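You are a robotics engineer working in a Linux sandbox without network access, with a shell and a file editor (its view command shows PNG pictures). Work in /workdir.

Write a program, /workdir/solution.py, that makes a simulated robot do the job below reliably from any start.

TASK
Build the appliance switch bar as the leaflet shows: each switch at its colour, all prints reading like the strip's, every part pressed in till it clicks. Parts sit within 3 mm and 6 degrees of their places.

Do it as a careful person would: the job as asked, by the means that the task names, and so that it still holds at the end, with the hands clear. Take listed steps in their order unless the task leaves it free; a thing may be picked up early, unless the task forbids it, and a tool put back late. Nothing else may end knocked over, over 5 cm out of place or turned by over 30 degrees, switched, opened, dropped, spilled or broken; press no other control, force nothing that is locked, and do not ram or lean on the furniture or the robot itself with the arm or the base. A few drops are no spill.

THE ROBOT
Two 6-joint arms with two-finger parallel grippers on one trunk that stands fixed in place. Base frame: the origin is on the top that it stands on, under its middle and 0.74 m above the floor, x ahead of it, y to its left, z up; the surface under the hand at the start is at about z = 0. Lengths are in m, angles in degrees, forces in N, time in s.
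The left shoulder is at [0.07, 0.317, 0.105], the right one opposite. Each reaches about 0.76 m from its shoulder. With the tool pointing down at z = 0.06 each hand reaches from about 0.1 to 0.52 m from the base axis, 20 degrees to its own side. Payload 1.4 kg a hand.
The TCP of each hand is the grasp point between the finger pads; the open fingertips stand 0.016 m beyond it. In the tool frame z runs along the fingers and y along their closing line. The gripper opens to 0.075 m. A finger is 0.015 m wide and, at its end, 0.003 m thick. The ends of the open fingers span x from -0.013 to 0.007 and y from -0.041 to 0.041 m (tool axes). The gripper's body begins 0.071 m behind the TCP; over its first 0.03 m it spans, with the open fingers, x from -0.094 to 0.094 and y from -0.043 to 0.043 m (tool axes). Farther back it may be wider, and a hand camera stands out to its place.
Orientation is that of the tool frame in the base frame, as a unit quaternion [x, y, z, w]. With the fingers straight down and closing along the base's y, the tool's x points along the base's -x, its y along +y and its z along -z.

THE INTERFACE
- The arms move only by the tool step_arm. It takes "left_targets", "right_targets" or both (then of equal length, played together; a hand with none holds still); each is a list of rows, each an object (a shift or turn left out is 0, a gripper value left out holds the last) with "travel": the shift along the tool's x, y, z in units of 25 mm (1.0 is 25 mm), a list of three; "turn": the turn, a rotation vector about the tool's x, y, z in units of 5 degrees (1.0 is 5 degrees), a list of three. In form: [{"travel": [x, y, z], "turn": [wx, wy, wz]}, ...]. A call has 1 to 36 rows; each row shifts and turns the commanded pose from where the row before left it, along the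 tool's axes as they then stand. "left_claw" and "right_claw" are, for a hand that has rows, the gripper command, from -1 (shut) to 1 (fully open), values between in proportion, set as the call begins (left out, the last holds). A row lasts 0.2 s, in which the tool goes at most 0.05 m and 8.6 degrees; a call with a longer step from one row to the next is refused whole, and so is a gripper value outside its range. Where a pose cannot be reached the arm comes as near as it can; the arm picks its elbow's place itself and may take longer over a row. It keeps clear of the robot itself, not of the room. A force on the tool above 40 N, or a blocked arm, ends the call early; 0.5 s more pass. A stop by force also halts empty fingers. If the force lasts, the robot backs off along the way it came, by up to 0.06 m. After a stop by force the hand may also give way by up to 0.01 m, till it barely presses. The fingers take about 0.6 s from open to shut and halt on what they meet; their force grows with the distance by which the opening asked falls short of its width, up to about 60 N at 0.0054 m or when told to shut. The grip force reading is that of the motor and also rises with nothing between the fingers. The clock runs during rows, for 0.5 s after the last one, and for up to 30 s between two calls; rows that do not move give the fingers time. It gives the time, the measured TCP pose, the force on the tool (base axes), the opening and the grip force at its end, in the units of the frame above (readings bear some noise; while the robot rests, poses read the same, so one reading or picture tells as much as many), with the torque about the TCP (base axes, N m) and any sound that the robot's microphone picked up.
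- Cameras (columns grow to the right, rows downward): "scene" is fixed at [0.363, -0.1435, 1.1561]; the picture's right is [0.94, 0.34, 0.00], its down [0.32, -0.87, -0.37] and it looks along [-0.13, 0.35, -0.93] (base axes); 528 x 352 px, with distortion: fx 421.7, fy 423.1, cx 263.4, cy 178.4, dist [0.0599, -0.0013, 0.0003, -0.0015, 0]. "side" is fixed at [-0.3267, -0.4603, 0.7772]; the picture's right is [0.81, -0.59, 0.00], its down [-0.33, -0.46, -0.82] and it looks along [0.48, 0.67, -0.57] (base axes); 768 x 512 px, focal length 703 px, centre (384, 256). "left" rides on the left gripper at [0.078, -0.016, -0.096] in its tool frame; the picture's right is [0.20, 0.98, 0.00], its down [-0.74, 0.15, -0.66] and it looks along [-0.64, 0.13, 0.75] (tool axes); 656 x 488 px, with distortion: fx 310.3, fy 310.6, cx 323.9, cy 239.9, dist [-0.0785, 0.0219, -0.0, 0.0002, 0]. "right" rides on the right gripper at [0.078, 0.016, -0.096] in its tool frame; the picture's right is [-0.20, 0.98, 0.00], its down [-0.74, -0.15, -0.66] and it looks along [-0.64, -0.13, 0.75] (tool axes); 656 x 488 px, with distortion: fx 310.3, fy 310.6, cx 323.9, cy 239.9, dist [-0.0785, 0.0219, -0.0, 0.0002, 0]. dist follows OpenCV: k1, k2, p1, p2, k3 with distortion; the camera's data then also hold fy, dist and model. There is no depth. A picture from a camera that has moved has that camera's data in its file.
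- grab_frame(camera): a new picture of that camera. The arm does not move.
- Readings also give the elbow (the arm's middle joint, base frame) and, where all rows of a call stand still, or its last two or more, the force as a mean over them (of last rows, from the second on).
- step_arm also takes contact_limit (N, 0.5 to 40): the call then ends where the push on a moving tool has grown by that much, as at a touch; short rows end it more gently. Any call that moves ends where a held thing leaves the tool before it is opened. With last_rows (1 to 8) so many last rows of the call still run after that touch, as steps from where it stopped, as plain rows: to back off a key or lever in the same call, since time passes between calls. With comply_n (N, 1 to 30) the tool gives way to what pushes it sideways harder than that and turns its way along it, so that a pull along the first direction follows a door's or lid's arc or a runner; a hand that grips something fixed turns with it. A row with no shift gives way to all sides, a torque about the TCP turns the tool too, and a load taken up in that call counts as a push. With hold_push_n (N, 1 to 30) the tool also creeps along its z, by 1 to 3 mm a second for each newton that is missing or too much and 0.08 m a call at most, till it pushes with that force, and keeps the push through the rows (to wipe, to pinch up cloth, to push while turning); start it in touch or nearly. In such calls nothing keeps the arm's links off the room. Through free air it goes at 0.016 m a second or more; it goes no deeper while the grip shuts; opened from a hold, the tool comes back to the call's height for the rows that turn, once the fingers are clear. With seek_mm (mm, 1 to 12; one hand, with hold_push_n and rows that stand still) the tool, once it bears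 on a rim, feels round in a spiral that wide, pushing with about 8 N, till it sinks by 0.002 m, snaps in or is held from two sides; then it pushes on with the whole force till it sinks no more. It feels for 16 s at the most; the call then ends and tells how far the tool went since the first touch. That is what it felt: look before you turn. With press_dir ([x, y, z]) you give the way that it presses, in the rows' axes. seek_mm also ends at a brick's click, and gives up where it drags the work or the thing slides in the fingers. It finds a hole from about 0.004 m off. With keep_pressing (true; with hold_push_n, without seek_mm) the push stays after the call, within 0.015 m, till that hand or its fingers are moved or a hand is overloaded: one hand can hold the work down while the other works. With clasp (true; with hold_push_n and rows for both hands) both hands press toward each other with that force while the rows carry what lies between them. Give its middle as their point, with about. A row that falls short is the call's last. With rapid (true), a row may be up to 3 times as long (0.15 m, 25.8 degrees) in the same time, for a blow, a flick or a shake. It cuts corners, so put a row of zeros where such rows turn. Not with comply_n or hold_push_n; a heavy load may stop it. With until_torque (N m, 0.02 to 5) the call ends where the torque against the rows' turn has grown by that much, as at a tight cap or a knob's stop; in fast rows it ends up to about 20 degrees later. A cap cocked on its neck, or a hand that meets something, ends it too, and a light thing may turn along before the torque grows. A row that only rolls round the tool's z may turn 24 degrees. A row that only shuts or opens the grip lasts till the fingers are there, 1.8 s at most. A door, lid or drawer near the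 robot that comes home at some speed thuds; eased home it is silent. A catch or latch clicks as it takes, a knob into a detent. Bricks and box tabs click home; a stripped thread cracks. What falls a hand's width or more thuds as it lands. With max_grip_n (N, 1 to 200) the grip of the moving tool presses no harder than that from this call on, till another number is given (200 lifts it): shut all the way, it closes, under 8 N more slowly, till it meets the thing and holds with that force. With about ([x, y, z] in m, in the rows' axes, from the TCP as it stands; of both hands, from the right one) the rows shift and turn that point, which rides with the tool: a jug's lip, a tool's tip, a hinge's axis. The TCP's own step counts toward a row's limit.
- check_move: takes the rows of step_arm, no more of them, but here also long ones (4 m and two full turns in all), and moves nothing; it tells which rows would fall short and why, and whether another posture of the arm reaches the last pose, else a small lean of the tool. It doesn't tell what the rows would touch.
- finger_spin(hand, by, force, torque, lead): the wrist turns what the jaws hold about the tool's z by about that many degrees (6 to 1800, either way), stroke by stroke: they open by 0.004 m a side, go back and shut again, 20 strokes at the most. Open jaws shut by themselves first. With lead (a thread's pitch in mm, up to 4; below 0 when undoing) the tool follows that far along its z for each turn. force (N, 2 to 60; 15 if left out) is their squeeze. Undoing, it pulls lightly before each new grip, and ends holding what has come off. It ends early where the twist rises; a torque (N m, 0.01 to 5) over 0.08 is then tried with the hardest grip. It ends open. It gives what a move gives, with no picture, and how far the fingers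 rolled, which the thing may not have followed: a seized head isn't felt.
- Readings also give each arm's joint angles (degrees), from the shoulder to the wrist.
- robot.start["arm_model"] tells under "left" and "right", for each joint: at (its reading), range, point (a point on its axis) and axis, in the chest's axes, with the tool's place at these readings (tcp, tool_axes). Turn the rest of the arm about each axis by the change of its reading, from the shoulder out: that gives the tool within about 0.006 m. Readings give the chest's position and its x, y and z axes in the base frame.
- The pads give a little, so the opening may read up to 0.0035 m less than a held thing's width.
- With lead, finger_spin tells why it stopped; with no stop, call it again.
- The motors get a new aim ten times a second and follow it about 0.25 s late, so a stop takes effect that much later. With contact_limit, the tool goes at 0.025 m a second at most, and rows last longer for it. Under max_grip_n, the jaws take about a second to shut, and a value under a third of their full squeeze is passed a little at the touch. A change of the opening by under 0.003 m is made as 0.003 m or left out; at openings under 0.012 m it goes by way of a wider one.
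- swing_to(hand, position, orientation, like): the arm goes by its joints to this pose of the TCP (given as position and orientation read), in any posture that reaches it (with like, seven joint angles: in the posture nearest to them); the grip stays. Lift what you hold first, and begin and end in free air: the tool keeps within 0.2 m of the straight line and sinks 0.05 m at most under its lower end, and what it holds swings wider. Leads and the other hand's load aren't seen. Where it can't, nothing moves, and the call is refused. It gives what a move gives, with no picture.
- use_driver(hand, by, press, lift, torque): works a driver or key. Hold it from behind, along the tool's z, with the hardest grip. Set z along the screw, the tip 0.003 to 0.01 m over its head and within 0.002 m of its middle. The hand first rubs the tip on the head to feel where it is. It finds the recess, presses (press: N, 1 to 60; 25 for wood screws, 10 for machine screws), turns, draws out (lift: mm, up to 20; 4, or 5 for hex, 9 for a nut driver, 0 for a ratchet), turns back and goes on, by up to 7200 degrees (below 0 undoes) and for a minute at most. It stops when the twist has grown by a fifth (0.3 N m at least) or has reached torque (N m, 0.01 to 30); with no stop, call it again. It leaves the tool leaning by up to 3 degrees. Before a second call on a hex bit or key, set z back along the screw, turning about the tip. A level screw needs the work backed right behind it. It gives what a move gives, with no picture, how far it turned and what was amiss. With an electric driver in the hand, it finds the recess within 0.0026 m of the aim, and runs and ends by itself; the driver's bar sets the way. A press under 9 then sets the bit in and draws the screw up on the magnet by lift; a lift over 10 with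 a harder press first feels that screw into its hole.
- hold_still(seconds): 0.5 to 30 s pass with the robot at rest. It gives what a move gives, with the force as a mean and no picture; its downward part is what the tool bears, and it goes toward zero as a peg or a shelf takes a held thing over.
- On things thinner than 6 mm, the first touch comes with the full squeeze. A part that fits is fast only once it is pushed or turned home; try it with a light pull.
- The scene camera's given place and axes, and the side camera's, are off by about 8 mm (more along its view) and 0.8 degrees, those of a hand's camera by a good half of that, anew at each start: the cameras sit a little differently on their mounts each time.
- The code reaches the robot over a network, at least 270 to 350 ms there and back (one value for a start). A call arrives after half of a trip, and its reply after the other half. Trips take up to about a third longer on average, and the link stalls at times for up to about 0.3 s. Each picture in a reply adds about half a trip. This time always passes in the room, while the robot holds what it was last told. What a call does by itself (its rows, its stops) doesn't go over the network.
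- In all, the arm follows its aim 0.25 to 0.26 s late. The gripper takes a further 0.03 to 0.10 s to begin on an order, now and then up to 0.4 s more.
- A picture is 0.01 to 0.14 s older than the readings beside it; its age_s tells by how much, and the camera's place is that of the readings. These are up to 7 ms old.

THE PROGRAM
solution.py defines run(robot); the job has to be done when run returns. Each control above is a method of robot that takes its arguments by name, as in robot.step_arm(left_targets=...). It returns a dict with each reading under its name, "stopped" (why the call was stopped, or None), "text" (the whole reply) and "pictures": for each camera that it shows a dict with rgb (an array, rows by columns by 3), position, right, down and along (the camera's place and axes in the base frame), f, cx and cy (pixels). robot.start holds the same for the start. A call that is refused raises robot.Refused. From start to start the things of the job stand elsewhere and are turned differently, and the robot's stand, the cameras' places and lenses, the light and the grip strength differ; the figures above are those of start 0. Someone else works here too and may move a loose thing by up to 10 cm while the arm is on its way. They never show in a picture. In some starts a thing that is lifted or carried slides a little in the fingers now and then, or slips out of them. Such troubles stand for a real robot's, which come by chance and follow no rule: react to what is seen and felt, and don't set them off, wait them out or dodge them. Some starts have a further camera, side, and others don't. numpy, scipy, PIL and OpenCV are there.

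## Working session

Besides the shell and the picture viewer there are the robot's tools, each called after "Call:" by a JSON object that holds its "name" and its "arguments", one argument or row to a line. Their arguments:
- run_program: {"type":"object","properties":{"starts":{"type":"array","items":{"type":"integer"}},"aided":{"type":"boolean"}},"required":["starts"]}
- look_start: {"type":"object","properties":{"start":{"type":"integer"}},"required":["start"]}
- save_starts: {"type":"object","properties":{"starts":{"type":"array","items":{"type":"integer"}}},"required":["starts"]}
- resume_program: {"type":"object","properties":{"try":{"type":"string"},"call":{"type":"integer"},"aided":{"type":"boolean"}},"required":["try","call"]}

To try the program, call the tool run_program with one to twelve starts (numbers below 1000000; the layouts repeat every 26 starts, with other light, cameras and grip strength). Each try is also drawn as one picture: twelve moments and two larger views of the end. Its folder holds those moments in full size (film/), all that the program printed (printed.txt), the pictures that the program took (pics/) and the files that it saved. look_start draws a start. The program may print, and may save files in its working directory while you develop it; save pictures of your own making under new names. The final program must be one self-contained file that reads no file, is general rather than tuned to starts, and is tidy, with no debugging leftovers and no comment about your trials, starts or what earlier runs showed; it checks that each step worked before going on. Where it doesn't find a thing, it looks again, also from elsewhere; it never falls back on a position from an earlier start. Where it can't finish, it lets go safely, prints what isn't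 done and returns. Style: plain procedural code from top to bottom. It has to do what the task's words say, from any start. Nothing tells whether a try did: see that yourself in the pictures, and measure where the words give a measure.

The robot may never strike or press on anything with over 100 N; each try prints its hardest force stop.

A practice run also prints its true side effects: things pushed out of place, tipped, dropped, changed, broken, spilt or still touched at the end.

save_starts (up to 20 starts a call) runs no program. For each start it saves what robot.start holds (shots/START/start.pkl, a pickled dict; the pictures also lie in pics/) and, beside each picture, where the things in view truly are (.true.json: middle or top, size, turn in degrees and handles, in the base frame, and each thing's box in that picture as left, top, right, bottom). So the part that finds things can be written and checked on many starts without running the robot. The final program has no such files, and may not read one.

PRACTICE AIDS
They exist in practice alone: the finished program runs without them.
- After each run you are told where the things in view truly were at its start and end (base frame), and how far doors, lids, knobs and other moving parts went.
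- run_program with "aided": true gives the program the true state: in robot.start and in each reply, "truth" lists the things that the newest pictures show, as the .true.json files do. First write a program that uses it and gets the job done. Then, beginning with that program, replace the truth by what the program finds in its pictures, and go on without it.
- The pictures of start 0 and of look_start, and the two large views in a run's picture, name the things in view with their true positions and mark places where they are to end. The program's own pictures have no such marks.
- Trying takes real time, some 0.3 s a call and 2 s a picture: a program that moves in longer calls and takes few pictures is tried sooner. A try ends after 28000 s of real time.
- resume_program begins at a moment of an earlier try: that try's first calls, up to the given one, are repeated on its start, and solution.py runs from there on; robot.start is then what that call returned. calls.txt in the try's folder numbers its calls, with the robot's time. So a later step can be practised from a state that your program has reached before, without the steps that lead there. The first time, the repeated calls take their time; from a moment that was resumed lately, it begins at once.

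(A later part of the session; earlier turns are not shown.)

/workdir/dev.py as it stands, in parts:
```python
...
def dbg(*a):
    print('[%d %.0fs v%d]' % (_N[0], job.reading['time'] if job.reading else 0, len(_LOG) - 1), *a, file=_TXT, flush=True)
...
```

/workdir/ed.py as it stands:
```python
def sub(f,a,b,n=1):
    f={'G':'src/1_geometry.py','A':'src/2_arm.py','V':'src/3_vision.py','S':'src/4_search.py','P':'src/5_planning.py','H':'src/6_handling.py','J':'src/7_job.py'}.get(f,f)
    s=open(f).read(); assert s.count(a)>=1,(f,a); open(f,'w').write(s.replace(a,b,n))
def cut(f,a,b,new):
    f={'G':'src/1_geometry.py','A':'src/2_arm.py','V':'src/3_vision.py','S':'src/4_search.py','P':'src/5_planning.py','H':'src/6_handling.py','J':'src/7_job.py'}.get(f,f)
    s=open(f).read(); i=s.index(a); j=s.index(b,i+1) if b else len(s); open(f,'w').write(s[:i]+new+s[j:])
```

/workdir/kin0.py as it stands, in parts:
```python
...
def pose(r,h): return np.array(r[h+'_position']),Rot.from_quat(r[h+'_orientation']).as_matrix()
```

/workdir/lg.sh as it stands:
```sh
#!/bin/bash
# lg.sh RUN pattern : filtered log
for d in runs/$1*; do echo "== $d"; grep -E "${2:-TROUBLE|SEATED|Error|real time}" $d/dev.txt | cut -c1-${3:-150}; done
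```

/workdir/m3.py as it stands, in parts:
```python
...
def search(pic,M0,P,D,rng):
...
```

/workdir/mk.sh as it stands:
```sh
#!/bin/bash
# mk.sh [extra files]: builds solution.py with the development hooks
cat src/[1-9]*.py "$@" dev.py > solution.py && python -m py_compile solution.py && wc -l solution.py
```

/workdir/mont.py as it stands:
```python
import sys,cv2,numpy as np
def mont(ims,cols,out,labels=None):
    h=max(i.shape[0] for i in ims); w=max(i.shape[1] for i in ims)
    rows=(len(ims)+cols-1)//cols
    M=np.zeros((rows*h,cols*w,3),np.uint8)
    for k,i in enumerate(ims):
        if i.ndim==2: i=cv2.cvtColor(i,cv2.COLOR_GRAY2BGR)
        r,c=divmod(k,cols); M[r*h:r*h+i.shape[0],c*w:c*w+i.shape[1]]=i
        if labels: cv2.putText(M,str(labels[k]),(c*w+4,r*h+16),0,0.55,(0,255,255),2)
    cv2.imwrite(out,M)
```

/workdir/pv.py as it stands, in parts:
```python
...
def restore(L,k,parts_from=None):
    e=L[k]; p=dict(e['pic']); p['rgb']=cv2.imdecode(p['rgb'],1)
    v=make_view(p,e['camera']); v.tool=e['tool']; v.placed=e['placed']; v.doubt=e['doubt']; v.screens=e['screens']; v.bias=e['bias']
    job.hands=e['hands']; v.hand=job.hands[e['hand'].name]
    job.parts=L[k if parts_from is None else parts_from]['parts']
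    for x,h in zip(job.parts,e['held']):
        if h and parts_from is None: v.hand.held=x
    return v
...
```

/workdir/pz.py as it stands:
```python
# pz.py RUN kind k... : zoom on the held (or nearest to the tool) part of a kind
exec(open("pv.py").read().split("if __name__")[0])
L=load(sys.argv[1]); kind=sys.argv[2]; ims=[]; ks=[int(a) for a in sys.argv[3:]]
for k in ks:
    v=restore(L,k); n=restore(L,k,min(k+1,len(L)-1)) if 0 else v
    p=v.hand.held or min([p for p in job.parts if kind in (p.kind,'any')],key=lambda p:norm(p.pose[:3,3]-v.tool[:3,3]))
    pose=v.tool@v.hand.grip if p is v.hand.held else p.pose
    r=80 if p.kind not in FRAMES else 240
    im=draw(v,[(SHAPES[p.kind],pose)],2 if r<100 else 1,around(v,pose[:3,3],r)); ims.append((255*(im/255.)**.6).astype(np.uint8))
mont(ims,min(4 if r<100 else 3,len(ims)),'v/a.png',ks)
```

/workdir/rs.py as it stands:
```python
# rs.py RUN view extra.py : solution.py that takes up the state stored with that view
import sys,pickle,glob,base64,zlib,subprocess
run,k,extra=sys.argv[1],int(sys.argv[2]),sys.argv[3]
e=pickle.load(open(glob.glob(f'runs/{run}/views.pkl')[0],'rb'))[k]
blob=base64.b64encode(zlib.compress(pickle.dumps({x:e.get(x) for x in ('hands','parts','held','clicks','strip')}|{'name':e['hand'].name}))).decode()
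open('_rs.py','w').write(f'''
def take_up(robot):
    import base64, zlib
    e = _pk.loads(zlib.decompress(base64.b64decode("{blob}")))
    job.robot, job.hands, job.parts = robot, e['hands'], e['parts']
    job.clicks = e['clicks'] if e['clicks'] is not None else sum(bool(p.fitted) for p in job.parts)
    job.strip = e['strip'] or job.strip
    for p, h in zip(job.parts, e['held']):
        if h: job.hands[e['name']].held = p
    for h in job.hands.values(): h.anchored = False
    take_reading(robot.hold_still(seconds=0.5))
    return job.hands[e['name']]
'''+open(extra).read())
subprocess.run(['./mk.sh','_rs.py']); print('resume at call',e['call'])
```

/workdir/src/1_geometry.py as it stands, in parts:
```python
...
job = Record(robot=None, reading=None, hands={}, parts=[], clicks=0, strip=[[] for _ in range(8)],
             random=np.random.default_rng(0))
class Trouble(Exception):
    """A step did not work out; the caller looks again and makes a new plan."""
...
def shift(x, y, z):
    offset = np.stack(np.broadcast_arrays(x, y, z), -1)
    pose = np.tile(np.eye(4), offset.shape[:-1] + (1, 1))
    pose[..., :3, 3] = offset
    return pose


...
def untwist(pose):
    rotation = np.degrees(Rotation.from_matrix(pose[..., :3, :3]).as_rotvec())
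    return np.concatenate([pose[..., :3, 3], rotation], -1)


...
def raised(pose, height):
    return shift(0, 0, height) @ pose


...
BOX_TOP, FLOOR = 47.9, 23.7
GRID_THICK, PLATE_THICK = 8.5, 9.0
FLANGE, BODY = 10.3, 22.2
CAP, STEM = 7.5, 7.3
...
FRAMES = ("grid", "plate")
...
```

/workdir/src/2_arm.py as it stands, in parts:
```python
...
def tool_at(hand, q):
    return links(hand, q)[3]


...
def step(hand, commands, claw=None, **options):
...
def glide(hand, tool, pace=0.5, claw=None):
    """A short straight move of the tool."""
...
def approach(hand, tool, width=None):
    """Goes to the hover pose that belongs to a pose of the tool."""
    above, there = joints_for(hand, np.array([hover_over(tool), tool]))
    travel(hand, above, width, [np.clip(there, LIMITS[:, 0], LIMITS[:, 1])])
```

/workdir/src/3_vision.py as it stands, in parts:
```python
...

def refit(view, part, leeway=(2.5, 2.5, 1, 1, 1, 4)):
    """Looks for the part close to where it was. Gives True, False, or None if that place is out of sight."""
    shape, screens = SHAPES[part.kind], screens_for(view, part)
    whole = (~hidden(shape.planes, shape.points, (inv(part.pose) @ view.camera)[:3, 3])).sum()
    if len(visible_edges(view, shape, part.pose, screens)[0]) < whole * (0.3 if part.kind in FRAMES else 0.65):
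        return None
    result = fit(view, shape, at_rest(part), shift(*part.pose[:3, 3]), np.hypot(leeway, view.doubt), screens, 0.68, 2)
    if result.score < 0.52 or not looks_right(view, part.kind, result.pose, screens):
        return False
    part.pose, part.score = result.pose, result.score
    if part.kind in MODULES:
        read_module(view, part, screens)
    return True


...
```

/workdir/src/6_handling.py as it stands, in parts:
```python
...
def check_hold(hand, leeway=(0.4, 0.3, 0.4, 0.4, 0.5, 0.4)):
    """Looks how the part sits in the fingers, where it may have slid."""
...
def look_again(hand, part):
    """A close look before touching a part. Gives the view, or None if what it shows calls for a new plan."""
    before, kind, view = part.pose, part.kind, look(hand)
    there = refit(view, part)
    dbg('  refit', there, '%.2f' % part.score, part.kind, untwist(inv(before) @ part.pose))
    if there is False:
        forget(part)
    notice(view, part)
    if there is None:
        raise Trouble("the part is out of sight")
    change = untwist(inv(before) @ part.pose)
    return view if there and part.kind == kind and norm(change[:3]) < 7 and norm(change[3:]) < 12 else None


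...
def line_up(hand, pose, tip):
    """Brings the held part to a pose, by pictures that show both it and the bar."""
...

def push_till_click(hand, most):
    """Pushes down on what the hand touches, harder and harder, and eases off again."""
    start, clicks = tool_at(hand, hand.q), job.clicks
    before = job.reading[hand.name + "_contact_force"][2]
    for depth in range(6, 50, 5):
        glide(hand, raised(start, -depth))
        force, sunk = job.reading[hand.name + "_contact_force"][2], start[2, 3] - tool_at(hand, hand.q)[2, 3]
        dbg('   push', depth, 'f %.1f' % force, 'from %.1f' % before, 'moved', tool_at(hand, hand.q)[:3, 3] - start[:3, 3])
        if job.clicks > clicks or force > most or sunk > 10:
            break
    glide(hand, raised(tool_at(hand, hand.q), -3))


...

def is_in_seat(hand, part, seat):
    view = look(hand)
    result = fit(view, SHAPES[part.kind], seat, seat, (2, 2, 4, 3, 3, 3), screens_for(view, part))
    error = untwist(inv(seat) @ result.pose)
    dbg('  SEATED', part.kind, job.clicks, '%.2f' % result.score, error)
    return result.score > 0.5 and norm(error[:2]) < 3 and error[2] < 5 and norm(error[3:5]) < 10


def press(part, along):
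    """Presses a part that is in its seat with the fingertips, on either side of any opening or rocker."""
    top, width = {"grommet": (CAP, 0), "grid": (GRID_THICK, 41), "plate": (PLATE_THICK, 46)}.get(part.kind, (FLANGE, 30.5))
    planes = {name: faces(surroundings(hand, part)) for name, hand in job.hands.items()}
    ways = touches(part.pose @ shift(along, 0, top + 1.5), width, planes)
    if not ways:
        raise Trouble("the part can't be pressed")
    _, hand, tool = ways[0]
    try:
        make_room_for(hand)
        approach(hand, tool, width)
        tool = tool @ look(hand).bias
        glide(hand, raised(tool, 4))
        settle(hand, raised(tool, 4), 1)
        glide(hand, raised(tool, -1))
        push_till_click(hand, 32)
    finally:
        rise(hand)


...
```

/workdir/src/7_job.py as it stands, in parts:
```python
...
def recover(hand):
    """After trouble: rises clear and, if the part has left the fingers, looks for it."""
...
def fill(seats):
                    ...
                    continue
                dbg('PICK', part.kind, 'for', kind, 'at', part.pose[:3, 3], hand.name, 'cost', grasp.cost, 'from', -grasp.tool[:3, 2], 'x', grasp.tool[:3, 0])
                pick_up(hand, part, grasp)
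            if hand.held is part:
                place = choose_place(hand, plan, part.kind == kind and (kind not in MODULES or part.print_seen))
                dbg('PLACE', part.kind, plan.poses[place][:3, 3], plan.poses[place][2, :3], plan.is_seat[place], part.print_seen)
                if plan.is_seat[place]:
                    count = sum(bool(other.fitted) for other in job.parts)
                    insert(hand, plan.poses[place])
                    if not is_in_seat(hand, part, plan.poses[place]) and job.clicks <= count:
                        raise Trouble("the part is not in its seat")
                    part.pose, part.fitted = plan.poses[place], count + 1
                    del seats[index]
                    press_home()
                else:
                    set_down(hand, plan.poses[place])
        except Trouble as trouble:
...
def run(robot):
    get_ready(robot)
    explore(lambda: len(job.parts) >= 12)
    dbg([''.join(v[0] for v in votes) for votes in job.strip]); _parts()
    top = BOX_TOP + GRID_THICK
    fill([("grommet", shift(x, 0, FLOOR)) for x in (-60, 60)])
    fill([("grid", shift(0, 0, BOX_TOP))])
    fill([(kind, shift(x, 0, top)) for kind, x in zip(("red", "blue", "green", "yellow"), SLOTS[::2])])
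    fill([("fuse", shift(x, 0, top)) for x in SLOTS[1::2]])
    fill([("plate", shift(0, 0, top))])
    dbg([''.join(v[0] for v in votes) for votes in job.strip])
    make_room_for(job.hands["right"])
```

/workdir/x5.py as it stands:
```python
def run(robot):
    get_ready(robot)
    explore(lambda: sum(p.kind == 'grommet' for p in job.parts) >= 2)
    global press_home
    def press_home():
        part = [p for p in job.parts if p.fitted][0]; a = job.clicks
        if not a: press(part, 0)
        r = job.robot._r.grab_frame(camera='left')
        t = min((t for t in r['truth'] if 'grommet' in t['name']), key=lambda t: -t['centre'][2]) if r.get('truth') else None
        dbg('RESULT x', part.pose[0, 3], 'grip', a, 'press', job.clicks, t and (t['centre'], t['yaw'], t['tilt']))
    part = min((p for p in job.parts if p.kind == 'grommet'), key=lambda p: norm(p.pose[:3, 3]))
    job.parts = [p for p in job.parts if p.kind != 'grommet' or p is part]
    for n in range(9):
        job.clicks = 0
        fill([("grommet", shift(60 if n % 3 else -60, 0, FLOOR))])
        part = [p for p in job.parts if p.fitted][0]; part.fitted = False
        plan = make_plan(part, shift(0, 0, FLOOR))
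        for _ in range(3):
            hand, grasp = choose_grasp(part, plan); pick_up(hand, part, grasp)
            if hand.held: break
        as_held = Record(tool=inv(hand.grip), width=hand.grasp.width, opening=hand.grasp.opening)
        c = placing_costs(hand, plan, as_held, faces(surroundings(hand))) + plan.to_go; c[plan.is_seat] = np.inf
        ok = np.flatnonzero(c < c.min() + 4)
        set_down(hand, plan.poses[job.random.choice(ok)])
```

Call:
{"name": "run_program", "arguments": {
  "starts": [0,12,18],
  "aided": true
}}

```text
start 0: the program ran to its end; ended at 126 s after 85 calls; force stops 0; side effects: none; picture: runs/017_start0/film.png
truly, at the start (base frame, m): cable grommet middle [0.185, 0.033, 0.008], turned 79.0 degrees; cable grommet middle [0.432, -0.024, 0.008], turned 90.0 degrees; grid frame middle [0.42, 0.465, 0.017], turned -90.0 degrees; red oven switch module middle [0.191, 0.104, 0.012], turned -147.0 degrees; blue fridge switch module middle [0.323, 0.581, 0.012], turned 138.0 degrees; green washer switch module middle [0.203, 0.317, 0.012], turned 142.0 degrees; yellow hood switch module middle [0.181, 0.491, 0.012], turned 23.0 degrees; fuse module middle [0.257, 0.553, 0.012], turned -120.0 degrees; fuse module middle [0.4, 0.696, 0.012], turned 71.0 degrees; fuse module middle [0.306, -0.003, 0.012], turned 74.0 degrees; fuse module middle [0.442, 0.626, 0.012], turned -115.0 degrees; clip-on face plate middle [0.42, 0.155, 0.017], turned -90.0 degrees; red tap valve middle [0.415, -0.25, 0.035], turned -90.0 degrees; cross handle middle [0.33, -0.265, 0.007], turned -100.0 degrees; blue tap valve middle [0.415, -0.18, 0.035], turned -90.0 degrees; spout bush middle [0.33, -0.175, 0.011], turned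 -90.0 degrees
truly, at the end (base frame, m): cable grommet middle [0.285, 0.37, 0.024], turned 137.0 degrees; cable grommet middle [0.432, -0.024, 0.008], turned 90.0 degrees; grid frame middle [0.42, 0.465, 0.017], turned -90.0 degrees; red oven switch module middle [0.191, 0.104, 0.012], turned -147.0 degrees; blue fridge switch module middle [0.323, 0.581, 0.012], turned 138.0 degrees; green washer switch module middle [0.203, 0.317, 0.012], turned 142.0 degrees; yellow hood switch module middle [0.181, 0.491, 0.012], turned 23.0 degrees; fuse module middle [0.257, 0.553, 0.012], turned -120.0 degrees; fuse module middle [0.4, 0.696, 0.012], turned 71.0 degrees; fuse module middle [0.306, -0.003, 0.012], turned 74.0 degrees; fuse module middle [0.442, 0.626, 0.012], turned -115.0 degrees; clip-on face plate middle [0.42, 0.155, 0.017], turned -90.0 degrees; pillar base ring middle [0.245, -0.275, 0.004], turned -90.0 degrees; cross handle middle [0.33, -0.265, 0.007], turned -100.0 degrees; blue index button middle [0.245, -0.2, 0.008], turned -90.0 degrees; spout bush middle [0.33, -0.175, 0.011], turned -90.0 degrees
 last):
  File "solution.py", line 1619, in run
    try: _run(_Spy(robot))
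         ~~~~^^^^^^^^^^^^^
  File "solution.py", line 1580, in run
    hand, grasp = choose_grasp(part, plan); pick_up(hand, part, grasp)
                                            ~~~~~~~^^^^^^^^^^^^^^^^^^^
  File "solution.py", line 1296, in pick_up
    view = look_again(hand, part)
  File "solution.py", line 1288, in look_again
    raise Trouble("the part is out of sight")
<run_path>.Trouble: the part is out of sight

start 12: the program ran to its end; ended at 85 s after 60 calls; force stops 0; side effects: none; picture: runs/017_start12/film.png
truly, at the start (base frame, m): cable grommet middle [0.201, 0.227, 0.008], turned 150.0 degrees; cable grommet middle [0.272, -0.008, 0.008], turned -129.0 degrees; grid frame middle [0.42, 0.465, 0.017], turned -90.0 degrees; red oven switch module middle [0.209, 0.04, 0.012], turned 20.0 degrees; blue fridge switch module middle [0.153, 0.629, 0.012], turned -72.0 degrees; green washer switch module middle [0.318, 0.545, 0.012], turned 60.0 degrees; yellow hood switch module middle [0.228, 0.634, 0.012], turned -3.0 degrees; fuse module middle [0.179, 0.378, 0.012], turned -17.0 degrees; fuse module middle [0.345, 0.693, 0.012], turned -73.0 degrees; fuse module middle [0.323, -0.07, 0.012], turned -96.0 degrees; fuse module middle [0.1, 0.7, 0.012], turned 47.0 degrees; clip-on face plate middle [0.42, 0.155, 0.017], turned -90.0 degrees; red tap valve middle [0.415, -0.25, 0.035], turned -90.0 degrees; cross handle middle [0.33, -0.265, 0.007], turned -100.0 degrees; blue tap valve middle [0.415, -0.18, 0.035], turned -90.0 degrees; spout bush middle [0.33, -0.175, 0.011], turned -90.0 degrees
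truly, at the end (base frame, m): cable grommet middle [0.285, 0.37, 0.024], turned 136.0 degrees; cable grommet middle [0.272, -0.008, 0.008], turned -129.0 degrees; grid frame middle [0.42, 0.465, 0.017], turned -90.0 degrees; red oven switch module middle [0.209, 0.04, 0.012], turned 20.0 degrees; blue fridge switch module middle [0.153, 0.629, 0.012], turned -72.0 degrees; green washer switch module middle [0.318, 0.545, 0.012], turned 60.0 degrees; yellow hood switch module middle [0.228, 0.634, 0.012], turned -3.0 degrees; fuse module middle [0.179, 0.378, 0.012], turned -17.0 degrees; fuse module middle [0.345, 0.693, 0.012], turned -73.0 degrees; fuse module middle [0.323, -0.07, 0.012], turned -96.0 degrees; fuse module middle [0.1, 0.7, 0.012], turned 47.0 degrees; clip-on face plate middle [0.42, 0.155, 0.017], turned -90.0 degrees; pillar base ring middle [0.245, -0.275, 0.004], turned -90.0 degrees; cross handle middle [0.33, -0.265, 0.007], turned -100.0 degrees; blue index button middle [0.245, -0.2, 0.008], turned -90.0 degrees; spout bush middle [0.33, -0.175, 0.011], turned -90.0 degrees
 last):
  File "solution.py", line 1619, in run
    try: _run(_Spy(robot))
         ~~~~^^^^^^^^^^^^^
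  File "solution.py", line 1580, in run
    hand, grasp = choose_grasp(part, plan); pick_up(hand, part, grasp)
                                            ~~~~~~~^^^^^^^^^^^^^^^^^^^
  File "solution.py", line 1296, in pick_up
    view = look_again(hand, part)
  File "solution.py", line 1288, in look_again
    raise Trouble("the part is out of sight")
<run_path>.Trouble: the part is out of sight

start 18: the program ran to its end; ended at 81 s after 58 calls; force stops 0; side effects: none; picture: runs/017_start18/film.png
truly, at the start (base frame, m): cable grommet middle [0.269, -0.035, 0.008], turned -57.0 degrees; cable grommet middle [0.327, 0.089, 0.008], turned -161.0 degrees; grid frame middle [0.42, 0.465, 0.017], turned -90.0 degrees; red oven switch module middle [0.259, 0.082, 0.012], turned 168.0 degrees; blue fridge switch module middle [0.337, 0.606, 0.012], turned 158.0 degrees; green washer switch module middle [0.284, 0.686, 0.012], turned -102.0 degrees; yellow hood switch module middle [0.275, 0.517, 0.012], turned 30.0 degrees; fuse module middle [0.139, 0.472, 0.012], turned 46.0 degrees; fuse module middle [0.414, 0.669, 0.012], turned -2.0 degrees; fuse module middle [0.363, -0.077, 0.012], turned 57.0 degrees; fuse module middle [0.251, 0.592, 0.012], turned 48.0 degrees; clip-on face plate middle [0.42, 0.155, 0.017], turned -90.0 degrees; red tap valve middle [0.415, -0.25, 0.035], turned -90.0 degrees; cross handle middle [0.33, -0.265, 0.007], turned -100.0 degrees; blue tap valve middle [0.415, -0.18, 0.035], turned -90.0 degrees; spout bush middle [0.33, -0.175, 0.011], turned -90.0 degrees
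truly, at the end (base frame, m): cable grommet middle [0.269, -0.035, 0.008], turned -57.0 degrees; cable grommet middle [0.285, 0.37, 0.024], turned -113.0 degrees; grid frame middle [0.42, 0.465, 0.017], turned -90.0 degrees; red oven switch module middle [0.259, 0.082, 0.012], turned 168.0 degrees; blue fridge switch module middle [0.337, 0.606, 0.012], turned 158.0 degrees; green washer switch module middle [0.284, 0.686, 0.012], turned -102.0 degrees; yellow hood switch module middle [0.275, 0.517, 0.012], turned 30.0 degrees; fuse module middle [0.414, 0.669, 0.012], turned -2.0 degrees; fuse module middle [0.363, -0.077, 0.012], turned 57.0 degrees; fuse module middle [0.251, 0.592, 0.012], turned 48.0 degrees; clip-on face plate middle [0.42, 0.155, 0.017], turned -90.0 degrees; pillar base ring middle [0.245, -0.275, 0.004], turned -90.0 degrees; cross handle middle [0.33, -0.265, 0.007], turned -100.0 degrees; blue index button middle [0.245, -0.2, 0.008], turned -90.0 degrees; spout bush middle [0.33, -0.175, 0.011], turned -90.0 degrees; red tap valve middle [0.415, -0.25, 0.035], turned -90.0 degrees
 last):
  File "solution.py", line 1619, in run
    try: _run(_Spy(robot))
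         ~~~~^^^^^^^^^^^^^
  File "solution.py", line 1580, in run
    hand, grasp = choose_grasp(part, plan); pick_up(hand, part, grasp)
                                            ~~~~~~~^^^^^^^^^^^^^^^^^^^
  File "solution.py", line 1296, in pick_up
    view = look_again(hand, part)
  File "solution.py", line 1288, in look_again
    raise Trouble("the part is out of sight")
<run_path>.Trouble: the part is out of sight
```

```bash
cd /workdir; sed -i "s/    job.hands=e\['hands'\]; v.hand/    [setattr(h,'aside',np.r_[75*(h.side>0),FOLDED[1:]]) for h in e['hands'].values()]\n&/" pv.py; ./lg.sh 017 "RESULT|TROUBLE|Error|real time" 150
```

```text
== runs/017_start0
[81 122s v20] RESULT x -60.0 grip 1 press 1 ([0.285, 0.37, 0.024], 137.0, 0)
[84 125s v21] real time 60 cpu 8
== runs/017_start12
[56 81s v14] RESULT x -60.0 grip 1 press 1 ([0.285, 0.37, 0.024], 136.0, 0)
[59 84s v15] real time 46 cpu 5
== runs/017_start18
[54 77s v12] RESULT x -60.0 grip 1 press 1 ([0.285, 0.37, 0.024], -113.0, 0)
[57 80s v13] real time 45 cpu 5
```

```bash
cd /workdir; python - <<'E'
from ed import *
sub('V','def refit(view, part, leeway=(2.5, 2.5, 1, 1, 1, 4)):','def refit(view, part, share=0.65):')
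sub('V','< whole * (0.3 if part.kind in FRAMES else 0.65):','< whole * (0.3 if part.kind in FRAMES else share):')
sub('V','np.hypot(leeway, view.doubt), screens, 0.68, 2)','np.hypot((2.5, 2.5, 1, 1, 1, 4), view.doubt), screens, 0.68, 2)')
sub('H','there = refit(view, part)','there = refit(view, part, 0.35)')
E
sed -i 's/            hand, grasp = choose_grasp(part, plan); pick_up(hand, part, grasp)/            hand, grasp = choose_grasp(part, plan); job.parts += [part] * all(p is not part for p in job.parts)\n            try: pick_up(hand, part, grasp)\n            except Trouble as t: dbg("TROUBLE", t); part.failures += 1; recover(hand)/; s/for _ in range(3):/for _ in range(6):/' x5.py; ./mk.sh x5.py
```

```text
1625 solution.py
```

Call:
{"name": "run_program", "arguments": {
  "starts": [0,12],
  "aided": true
}}

```text
start 0: the program ran to its end; ended at 434 s after 335 calls; force stops 0; side effects: grid grommet is still touched; picture: runs/018_start0/film.png
truly, at the start (base frame, m): cable grommet middle [0.185, 0.033, 0.008], turned 79.0 degrees; cable grommet middle [0.432, -0.024, 0.008], turned 90.0 degrees; grid frame middle [0.42, 0.465, 0.017], turned -90.0 degrees; red oven switch module middle [0.191, 0.104, 0.012], turned -147.0 degrees; blue fridge switch module middle [0.323, 0.581, 0.012], turned 138.0 degrees; green washer switch module middle [0.203, 0.317, 0.012], turned 142.0 degrees; yellow hood switch module middle [0.181, 0.491, 0.012], turned 23.0 degrees; fuse module middle [0.257, 0.553, 0.012], turned -120.0 degrees; fuse module middle [0.4, 0.696, 0.012], turned 71.0 degrees; fuse module middle [0.306, -0.003, 0.012], turned 74.0 degrees; fuse module middle [0.442, 0.626, 0.012], turned -115.0 degrees; clip-on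 face plate middle [0.42, 0.155, 0.017], turned -90.0 degrees; red tap valve middle [0.415, -0.25, 0.035], turned -90.0 degrees; cross handle middle [0.33, -0.265, 0.007], turned -100.0 degrees; blue tap valve middle [0.415, -0.18, 0.035], turned -90.0 degrees; spout bush middle [0.33, -0.175, 0.011], turned -90.0 degrees
truly, at the end (base frame, m): cable grommet middle [0.285, 0.249, 0.027], turned 153.0 degrees; cable grommet middle [0.283, 0.251, 0.088], turned 60.0 degrees; grid frame middle [0.42, 0.465, 0.017], turned -90.0 degrees; red oven switch module middle [0.191, 0.104, 0.012], turned -147.0 degrees; blue fridge switch module middle [0.323, 0.581, 0.012], turned 138.0 degrees; green washer switch module middle [0.203, 0.317, 0.012], turned 142.0 degrees; fuse module middle [0.257, 0.553, 0.012], turned -120.0 degrees; fuse module middle [0.4, 0.696, 0.012], turned 71.0 degrees; fuse module middle [0.306, -0.003, 0.012], turned 74.0 degrees; fuse module middle [0.442, 0.626, 0.012], turned -115.0 degrees; clip-on face plate middle [0.42, 0.155, 0.017], turned -90.0 degrees; pillar base ring middle [0.245, -0.275, 0.004], turned -90.0 degrees; cross handle middle [0.33, -0.265, 0.007], turned -100.0 degrees; blue index button middle [0.245, -0.2, 0.008], turned -90.0 degrees; spout bush middle [0.33, -0.175, 0.011], turned -90.0 degrees; red tap valve middle [0.415, -0.25, 0.035], turned -90.0 degrees
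Traceback (most recent call last):
  File "solution.py", line 1621, in run
    try: _run(_Spy(robot))
         ~~~~^^^^^^^^^^^^^
  File "solution.py", line 1576, in run
    fill([("grommet", shift(60 if n % 3 else -60, 0, FLOOR))])
    ~~~~^^^^^^^^^^^^^^^^^^^^^^^^^^^^^^^^^^^^^^^^^^^^^^^^^^^^^^
  File "solution.py", line 1547, in fill
    raise Trouble("too many attempts")
<run_path>.Trouble: too many attempts

start 12: the program ran to its end; ended at 657 s after 477 calls; force stops 0; side effects: none; picture: runs/018_start12/film.png
truly, at the start (base frame, m): cable grommet middle [0.201, 0.227, 0.008], turned 150.0 degrees; cable grommet middle [0.272, -0.008, 0.008], turned -129.0 degrees; grid frame middle [0.42, 0.465, 0.017], turned -90.0 degrees; red oven switch module middle [0.209, 0.04, 0.012], turned 20.0 degrees; blue fridge switch module middle [0.153, 0.629, 0.012], turned -72.0 degrees; green washer switch module middle [0.318, 0.545, 0.012], turned 60.0 degrees; yellow hood switch module middle [0.228, 0.634, 0.012], turned -3.0 degrees; fuse module middle [0.179, 0.378, 0.012], turned -17.0 degrees; fuse module middle [0.345, 0.693, 0.012], turned -73.0 degrees; fuse module middle [0.323, -0.07, 0.012], turned -96.0 degrees; fuse module middle [0.1, 0.7, 0.012], turned 47.0 degrees; clip-on face plate middle [0.42, 0.155, 0.017], turned -90.0 degrees; red tap valve middle [0.415, -0.25, 0.035], turned -90.0 degrees; cross handle middle [0.33, -0.265, 0.007], turned -100.0 degrees; blue tap valve middle [0.415, -0.18, 0.035], turned -90.0 degrees; spout bush middle [0.33, -0.175, 0.011], turned -90.0 degrees
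truly, at the end (base frame, m): cable grommet middle [0.223, -0.029, 0.008], turned 99.0 degrees; cable grommet middle [0.303, 0.069, 0.008], turned -147.0 degrees; grid frame middle [0.42, 0.465, 0.017], turned -90.0 degrees; red oven switch module middle [0.209, 0.04, 0.012], turned 20.0 degrees; blue fridge switch module middle [0.153, 0.629, 0.012], turned -72.0 degrees; green washer switch module middle [0.318, 0.545, 0.012], turned 60.0 degrees; yellow hood switch module middle [0.228, 0.634, 0.012], turned -3.0 degrees; fuse module middle [0.179, 0.378, 0.012], turned -17.0 degrees; fuse module middle [0.345, 0.693, 0.012], turned -73.0 degrees; fuse module middle [0.323, -0.07, 0.012], turned -96.0 degrees; fuse module middle [0.1, 0.7, 0.012], turned 47.0 degrees; clip-on face plate middle [0.42, 0.155, 0.017], turned -90.0 degrees; pillar base ring middle [0.245, -0.275, 0.004], turned -90.0 degrees; cross handle middle [0.33, -0.265, 0.007], turned -100.0 degrees; valve shroud middle [0.255, -0.125, 0.017], turned -90.0 degrees; blue index button middle [0.245, -0.2, 0.008], turned -90.0 degrees
```

```bash
cd /workdir; ./lg.sh 018 "RESULT|TROUBLE|Error|real time" 150
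```

```text
== runs/018_start0
[64 102s v15] RESULT x -60.0 grip 1 press 1 ([0.285, 0.37, 0.024], 138.0, 0)
[107 161s v23] TROUBLE the part is not in its seat
[130 189s v29] TROUBLE the fingers did not get round the part
[152 219s v36] TROUBLE the part did not go in
[167 236s v41] TROUBLE the part did not go in
[182 253s v46] TROUBLE the part did not go in
[197 271s v51] TROUBLE the part did not go in
[212 288s v56] TROUBLE the part did not go in
[227 307s v61] TROUBLE the part did not go in
[242 325s v66] TROUBLE the part did not go in
[257 342s v71] TROUBLE the part did not go in
[272 360s v76] TROUBLE the part did not go in
[287 378s v81] TROUBLE the part did not go in
[302 395s v86] TROUBLE the part did not go in
[317 413s v91] TROUBLE the part did not go in
[332 431s v96] TROUBLE the part did not go in
[334 434s v96] real time 259 cpu 39
== runs/018_start12
[55 92s v15] TROUBLE no clear way for the arm
[58 97s v15] TROUBLE no clear way for the arm
[61 99s v15] TROUBLE no clear way for the arm
[64 103s v15] TROUBLE no clear way for the arm
[67 106s v15] TROUBLE no clear way for the arm
[98 148s v23] RESULT x -60.0 grip 1 press 1 ([0.285, 0.37, 0.024], -112.0, 0)
[142 214s v32] RESULT x 60.0 grip 1 press 1 ([0.285, 0.25, 0.024], -83.0, 0)
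[183 272s v41] RESULT x 60.0 grip 1 press 1 ([0.285, 0.25, 0.024], -172.0, 0)
[224 328s v50] RESULT x -60.0 grip 1 press 1 ([0.285, 0.37, 0.024], -97.0, 0)
[267 386s v60] RESULT x 60.0 grip 1 press 1 ([0.285, 0.25, 0.024], -129.0, 0)
[315 452s v70] RESULT x 60.0 grip 1 press 1 ([0.285, 0.25, 0.024], 139.0, 0)
[362 511s v81] RESULT x -60.0 grip 1 press 1 ([0.285, 0.37, 0.024], 125.0, 0)
[405 569s v90] RESULT x 60.0 grip 1 press 1 ([0.285, 0.25, 0.024], 169.0, 0)
[452 633s v101] RESULT x 60.0 grip 1 press 1 ([0.285, 0.25, 0.024], -117.0, 0)
[468 657s v104] real time 335 cpu 50
```

```bash
cd /workdir; export OMP_NUM_THREADS=1; awk '/^\[8[0-9] /{p=1} /^\[13[0-9] /{p=0} p' runs/018_start0/dev.txt | grep -v " look " | cut -c1-150 | tail -32; grep -h "enter -0.6" -B1 runs/018_start12/dev.txt | grep -v "^--" | cut -d']' -f2- | paste - - | cut -c1-150;  awk '/^\[4[0-9] /{p=1} /^\[7[0-9] /{p=0} p' runs/018_start12/dev.txt | grep -E "PICK|REFU|PLACE" | cut -c1-150|head -8; python pz.py 018_start0 grommet 19 20 22 23 24 25 26 27
```

```text
[81 128s v19]   refit True 0.83 grommet [-0.2  0.2  0.4 -0.1 -0.2 -0. ]
[82 131s v19]   arrive [ 2.  -2.3  2.4] dq [ 0.2 -0.6  0.2  0.5 -0.   0.2] q [ 71.  18. 105.  41.   0.   6.] gap [11.8] [0.3, -0.7, 0.9]
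[86 135s v19]   grip [-1.3  0.7  0.6] w 24.8 of 25.5 35.7
[88 137s v20]   hold 0.54 0.61 n 56 w 24.8 [-0.1 -0.1  0.3 -0.  -0.3  0. ]
[88 137s v20] PLACE grommet [60.   0.  23.7] [0. 0. 1.] True False
[91 142s v21]   hold 0.59 0.64 n 56 w 24.8 [-0.1 -0.  -0.   0.  -0.1  0. ]
[91 142s v21]   line [-7.4, -1.4, 32.1, 0.1, 0.1, 0.3] True
[95 146s v22]   hold 0.66 0.80 n 46 w 24.8 [-0.4 -0.1  0.6  0.  -1.   0. ]
[95 146s v22]   line [0.1, -0.5, 1.7, 0.2, -1.4, -0.2] True
[96 149s v22]    enter -0.6999999999999993 reached 4.8 [0.7 1.4] [-1.5, -0.6, 8.0]
[97 150s v22]    enter -1 reached 4.7 [0.7 1.7] [-1.7, 0.3, 9.4]
[98 151s v22]    push 6 f 4.4 from 9.4 moved [-0.3  0.2  0.3]
[99 152s v22]    push 11 f 12.0 from 9.4 moved [-0.1  0.6 -0.4]
[100 153s v22]    push 16 f 16.4 from 9.4 moved [ 0.2  1.1 -0.7]
[101 154s v22]    push 21 f 23.3 from 9.4 moved [ 0.8  1.  -1.6]
[102 155s v22]    push 26 f 24.9 from 9.4 moved [ 0.6  1.4 -3.2]
[103 156s v22]    push 31 f 30.4 from 9.4 moved [ 0.7  1.3 -4.2]
[107 161s v23]   SEATED grommet 0 0.50 [ 1.1 -0.6  2.6 -0.6  0.  -0. ]
[107 161s v23] TROUBLE the part is not in its seat
[108 163s v23] PICK grommet for grommet at [62.1  5.6 28.2] left cost 0.0 from [-0.3 -0.   1. ] x [-1.   0.  -0.3]
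[111 165s v24]   refit False 0.83 grommet [ 0.  0.  0.  0.  0. -0.]
[123 179s v28] PICK grommet for grommet at [335.4 146.5   7.5] left cost 1.0 from [-0.4 -0.   0.9] x [-0.9  0.  -0.4]
[126 183s v29]   refit True 0.70 grommet [-1.2  3.1  0.7 -0.  -0.3  0. ]
[127 186s v29]   arrive [-0.9  1.2  0.8] dq [ 0.2  0.1 -0.4  0.3  0.3  0.2] q [-41.  37.  79.  38.   2.   4.] gap [10.3] [1.1, -1.5, 0.9]
   line [0.0, -0.0, -0.5, -0.0, -0.3, 0.2] True	    enter -0.6999999999999993 reached -0.2 [-0.2  0.8] [-0.3, -0.7, 3.1]
   line [-0.1, -0.2, 0.4, -0.2, -0.1, -0.3] True	    enter -0.6999999999999993 reached -0.3 [ 0.8 -0.2] [0.8, 0.5, 3.4]
   line [0.1, 0.5, -0.0, 0.5, -1.2, -0.3] True	    enter -0.6999999999999993 reached -0.2 [0.1 0.1] [0.0, 0.0, 4.2]
   line [-0.5, -0.3, -1.7, 0.2, 0.0, 0.1] True	    enter -0.6999999999999993 reached -0.6 [-1.   0.7] [0.7, 0.7, 4.4]
   line [0.1, -0.2, -1.2, -0.1, -0.4, -0.4] True	    enter -0.6999999999999993 reached -0.2 [-0.2  0.2] [-0.9, -0.1, 5.0]
   line [0.5, -0.1, 1.8, -0.2, -1.0, -0.3] True	    enter -0.6999999999999993 reached -0.2 [ 0.2 -0.3] [-0.4, 0.5, 4.3]
   line [-0.4, 0.2, 0.2, 0.7, -1.3, 0.4] True	    enter -0.6999999999999993 reached -0.5 [0.2 0.6] [-0.6, 0.7, 5.4]
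   line [-0.1, 0.1, -1.1, -0.2, -0.3, -0.2] True	    enter -0.6999999999999993 reached -0.2 [0.3 0.1] [-1.0, 0.6, 5.4]
   line [0.1, -0.5, 1.6, -0.3, -0.7, -0.4] True	    enter -0.6999999999999993 reached -0.8 [-0.4  0.6] [0.5, 0.1, 3.4]
[45 80s v12] PICK grommet for grommet at [ 83.  -84.7   7.8] left cost 0.0 from [-0.3 -0.   1. ] x [-1.   0.  -0.3]
[54 92s v15] PICK grommet for grommet at [ 104.  -163.5    8.2] left cost 0.0 from [-0.3 -0.   1. ] x [-1.   0.  -0.3]
[55 92s v15]   REFUSED [-59. -36. 141.  77. -15. -87.] goal [-59. -36. 140.  78. -15. -87.]
[57 97s v15] PICK grommet for grommet at [ 104.  -163.5    8.2] left cost 0.0 from [-0.1 -0.   1. ] x [-1.   0.  -0.1]
[58 97s v15]   REFUSED [-44. -32. 138.  74.  -3. -42.] goal [-47. -35. 140.  72.  -5. -45.]
[59 99s v15] PICK grommet for grommet at [ 104.  -163.5    8.2] left cost 0.0 from [-0.1 -0.   1. ] x [-1.   0.  -0.1]
[60 99s v15]   REFUSED [-56. -32. 135.  77.   8.  63.] goal [-61. -35. 140.  75.   9.  76.]
[61 99s v15]   REFUSED [-60. -35. 134.  81.   9.  77.] goal [-61. -35. 140.  75.   9.  76.]Traceback (most recent call last):
  File "/workdir/pz.py", line 6, in <module>
    p=v.hand.held or min([p for p in job.parts if kind in (p.kind,'any')],key=lambda p:norm(p.pose[:3,3]-v.tool[:3,3]))
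                     ~~~^^^^^^^^^^^^^^^^^^^^^^^^^^^^^^^^^^^^^^^^^^^^^^^^^^^^^^^^^^^^^^^^^^^^^^^^^^^^^^^^^^^^^^^^^^^^^^^
ValueError: min() iterable argument is empty
```

View /workdir/v/a.png

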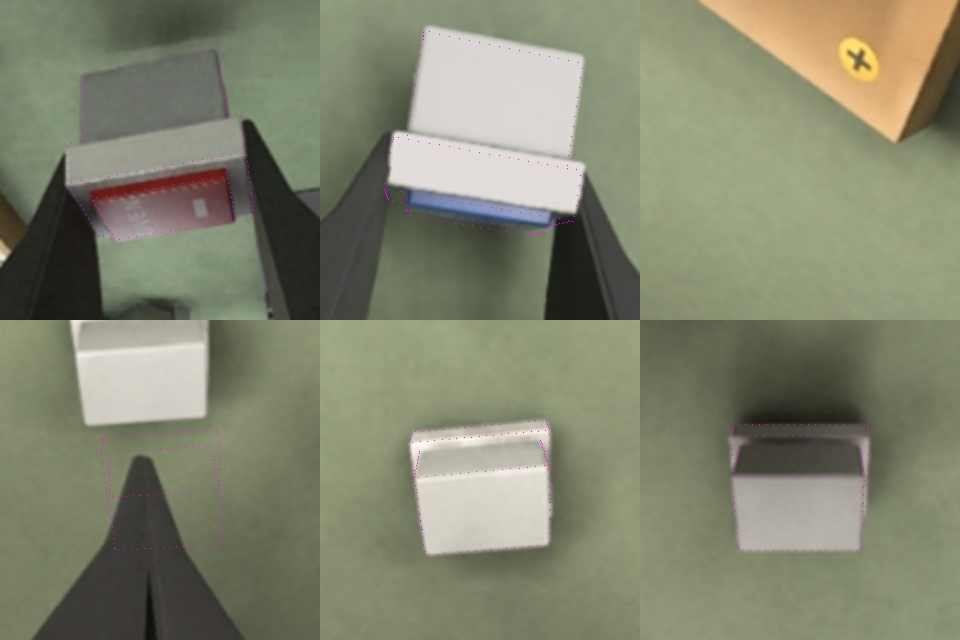

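```bash
cd /workdir; cat > en.py <<'E'
import sys,glob,re
for d in sorted(sum((glob.glob(f'runs/{a}*') for a in sys.argv[1:]),[])):
    kind=None;out={}
    for l in open(d+'/dev.txt'):
        m=re.search(r'PLACE (\w+)',l)
        if m: kind=m[1] if m[1] in('grommet','grid','plate') else 'mod'; cur=[]; n=0; f=None
        m=re.search(r'  line \[(.*)\]',l)
        if m: last=[float(x) for x in m[1].split(',')]; n+=1
        m=re.search(r'reached ([-\d.]+)',l)
        if m: cur.append(m[1])
        if 'SEEK' in l: cur.append('s')
        m=re.search(r'push \d+ f ([-\d.]+)',l)
        if m: f=m[1]
        if 'SEATED' in l or 'not go in' in l: out.setdefault(kind,[]).append('%d(%.1f,%.1f)%s%s'%(n,last[0],last[1],'>'.join(cur),' FAIL' if 'not go' in l else ' f%s'%f))
    for k,v in out.items(): print(d[5:],k,' | '.join(v))
E
python en.py 015_start6 015_start14 015_start18; awk '/PLACE plate/{p=1} p' runs/015_start6/dev.txt | grep -E "line|enter|push|TROU|SEAT|heard" | cut -d']' -f2- | cut -c1-110
```

```text
015_start14 grommet 3(-0.0,-0.5)2.5>-0.2 f19.1 | 3(0.6,-0.3)0.6>0.6 f18.4
015_start14 grid 3(0.3,0.3)2.1 f20.1
015_start14 mod 3(0.3,0.5)10.6>0.7 f18.7 | 2(-0.5,-0.1)10.2>0.3 f14.6
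015_start18 grommet 5(1.8,-0.1)4.8>4.8 f20.9 | 2(0.2,0.4)1.0>0.9 f27.1
015_start18 grid 4(-0.0,0.2)2.0 f17.7
015_start18 mod 2(-0.3,-0.2)10.8>2.0 f24.2 | 2(0.4,-0.2)12.4>0.5 f15.9 | 3(-0.2,-0.1)11.7>-0.3 f17.0 | 2(-0.1,0.3)11.6>-0.1 f20.0 | 4(-0.0,-0.3)13.6>1.4 f17.0 | 5(-0.0,-0.5)10.4>0.3 f17.8 | 4(-0.6,0.1)11.3>1.0 f13.6
015_start6 grommet 5(-0.4,0.5)-0.3>-0.3 f17.2 | 2(-0.4,0.2)-0.6>-0.6 f20.6
015_start6 grid 3(-0.6,-0.3)2.6 f21.6
015_start6 mod 4(0.1,0.6)12.5>0.8 f18.8 | 3(0.6,0.2)11.7>0.8 f15.1 | 4(-0.2,0.4)19.8 FAIL | 5(-0.3,0.1)11.1>0.3 f15.3 | 3(-0.1,0.3)11.0>0.3 f16.8 | 3(-0.5,-0.0)11.7>0.1 f21.4 | 2(-0.5,-0.4)10.1>-0.4 f17.2 | 3(0.3,0.5)12.1>0.6 f14.4 | 3(0.5,0.1)12.2>0.1 f19.7
015_start6 plate 4(-0.6,0.1)8.0>7.0 FAIL | 5(-0.7,-0.0)9.0>7.6 FAIL | 4(-0.1,-0.4)6.0>4.2 f26.4
   line [4.2, 2.1, 31.5, -0.1, -0.7, 0.1] True
   line [1.5, -0.7, 0.6, -2.5, 0.4, -0.2] True
   line [0.3, -0.8, -1.2, -0.3, -0.9, -0.2] True
   line [-0.6, 0.1, 1.2, 0.8, -0.5, -0.0] True
    enter 3 reached 8.0 [-0.1  0.3] [-0.4, -0.5, 4.7]
    enter -1 reached 7.0 [-0.5  0.5] [0.1, -2.0, 8.8]
 TROUBLE the part did not go in
   line [5.2, -3.1, 27.8, -1.7, -2.1, -0.4] True
   line [-0.0, -0.9, -0.7, -0.4, -0.1, -0.5] True
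   line [-0.1, -0.9, -1.4, -0.5, 0.1, -0.1] True
   line [0.2, 0.7, 0.9, 0.5, -0.3, 0.1] True
   line [-0.7, -0.0, 2.4, 0.7, -0.1, -0.4] True
    enter 3 reached 9.0 [0.6 0.3] [-0.8, 1.0, 5.2]
    enter -1 reached 7.6 [0.3 0.2] [-0.2, -2.3, 10.8]
 TROUBLE the part did not go in
   line [5.5, -3.2, 27.5, -0.9, -2.5, -0.3] True
   line [0.3, -0.8, -0.6, 0.6, -0.3, -0.6] True
   line [-0.9, -0.5, -0.6, 0.8, 0.2, -0.3] True
   line [-0.1, -0.4, 0.1, 1.1, -0.2, 0.3] True
    enter 3 reached 6.0 [0.3 0.1] [0.5, -1.7, 5.5]
    enter -1 reached 4.2 [0.6 0. ] [1.2, -0.7, 5.2]
    push 6 f 8.2 from 5.2 moved [ 0.5 -0.1  0.2]
    push 11 f 11.6 from 5.2 moved [ 0.1  0.2 -0.9]
    push 16 f 16.6 from 5.2 moved [ 0.4  0.2 -1.1]
    push 21 f 19.5 from 5.2 moved [ 0.2  0.2 -1.4]
    push 26 f 22.1 from 5.2 moved [-0.4  0.1 -2.9]
    push 31 f 24.1 from 5.2 moved [-0.6 -0.5 -4.6]
   REPLY step_arm None | ['heard: snap'] ['heard']
    push 36 f 26.4 from 5.2 moved [-1.  -1.  -8.9]
   SEATED plate 12 0.71 [ 0.   0.2 -0.2  0.3  0.2 -0.3]
```

```bash
cd /workdir; python - <<'E'
from ed import *
cut('H','def push_till_click(','def is_in_seat(','''def has_clicked():
    """Whether more parts have clicked home than are known to be fitted."""
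    return job.clicks > sum(part.fitted for part in job.parts)


def push_till_click(hand, clicks, most):
    """Pushes down on what the hand touches, harder and harder till so many clicks are counted, and eases off."""
    start = tool_at(hand, hand.q)
    for depth in range(6, 55, 5):
        force = job.reading[hand.name + "_contact_force"][2]
        if job.clicks >= clicks or force > most:
            break
        glide(hand, raised(start, -depth))
        dbg('   push', depth, 'f %.1f' % job.reading[hand.name + "_contact_force"][2], 'moved', tool_at(hand, hand.q)[:3, 3] - start[:3, 3])
    glide(hand, raised(tool_at(hand, hand.q), -3))


def feel_for_opening(hand):
    down = -tool_at(hand, hand.q)[2, :3]
    step(hand, [np.eye(4)] * 3, hold_push_n=6, seek_mm=4, press_dir=down.tolist())
    hand.anchored = False


def insert(hand, seat, clicks, offset=(0, 0, 0)):
    """Puts the held part into its seat, pushes it home and lets go. It is not forced where it stands on a rim."""
    part = hand.held
    depth = {"grommet": STEM + 2, "grid": 7, "plate": 13}.get(part.kind, BODY)
    approach(hand, seat @ inv(hand.grip))
    line_up(hand, raised(shift(*offset) @ seat, depth + 3), (0, 0, -depth * (part.kind not in FRAMES)))
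    start, read = tool_at(hand, hand.aim), tool_at(hand, hand.q)
    level = read[2, 3] - (part.pose[2, 3] - seat[2, 3])
    for height in (depth - 10, -1) if depth > 15 else (-1,):
        glide(hand, raised(start, level + height - read[2, 3]), 0.25)
        reached = tool_at(hand, hand.q)[2, 3] - level
        dbg('   enter', height, 'reached %.1f' % reached, (tool_at(hand, hand.q) - read)[:2, 3], job.reading[hand.name + '_contact_force'])
        if reached > height + 3.8:
            feel_for_opening(hand)
            reached = tool_at(hand, hand.q)[2, 3] - level
            dbg('   SEEK reached %.1f' % reached, (tool_at(hand, hand.q) - read)[:2, 3], job.reading[hand.name + '_contact_force'])
            start = raised(tool_at(hand, hand.q), start[2, 3] - tool_at(hand, hand.q)[2, 3])
            if reached > height + 3.8:
                glide(hand, raised(start, 5))
                raise Trouble("the part did not go in")
    push_till_click(hand, clicks, 27)
    let_go(hand, hand.grasp.width + 5)


''')
cut('H','def has_clicked(','def push_till_click(','')
sub('H','push_till_click(hand, 32)','push_till_click(hand, job.clicks + 1, 31)')
sub('J','insert(hand, plan.poses[place])','insert(hand, plan.poses[place], count + 1)')
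sub('J','top = BOX_TOP + GRID_THICK','top = BOX_TOP + 8.8')
sub('J','shift(0, 0, BOX_TOP))','shift(0, 0, BOX_TOP + 0.6))')
E
cat > x6.py <<'E'
def run(robot):
    hand = take_up(robot); part = hand.held; seat = shift(0, 0, 56.7)
    global let_go
    def let_go(hand, w):
        check_hold(hand); dbg('RESULT', job.clicks, untwist(inv(seat) @ part.pose))
        glide(hand, raised(tool_at(hand, hand.q), 30), 0.3)
    for off in ((0, 0, 0), (0, 0.7, 0), (0, -0.7, 0), (1.5, 0, 0), (0, 1.8, 0), (-1.5, -1.5, 0), (0, 0, 0), (0, 0, 0)):
        job.clicks = 11; dbg('OFFSET', off)
        try: insert(hand, seat, 12, off)
        except Trouble as t: dbg('TROUBLE', t); recover(hand)
E
grep -A3 "PLACE plate" runs/015_start6/dev.txt | head -4 | cut -c1-100; python rs.py 015_start6 149 x6.py
```

```text
[675 1022s v148] PLACE plate [ 0.   0.  56.4] [0. 0. 1.] True False
[678 1026s v149] look left at [  4.    1.9 116.1] q [-18.  -7. 116.  74. -11.  72.] placed bias [-0.
[678 1026s v149]   hold 0.70 0.71 n 172 w 57.5 [ 0.   0.1  0.  -0.1 -0.1  0.1]
[678 1026s v149]   line [4.2, 2.1, 31.5, -0.1, -0.7, 0.1] True
1630 solution.py
resume at call 678
```

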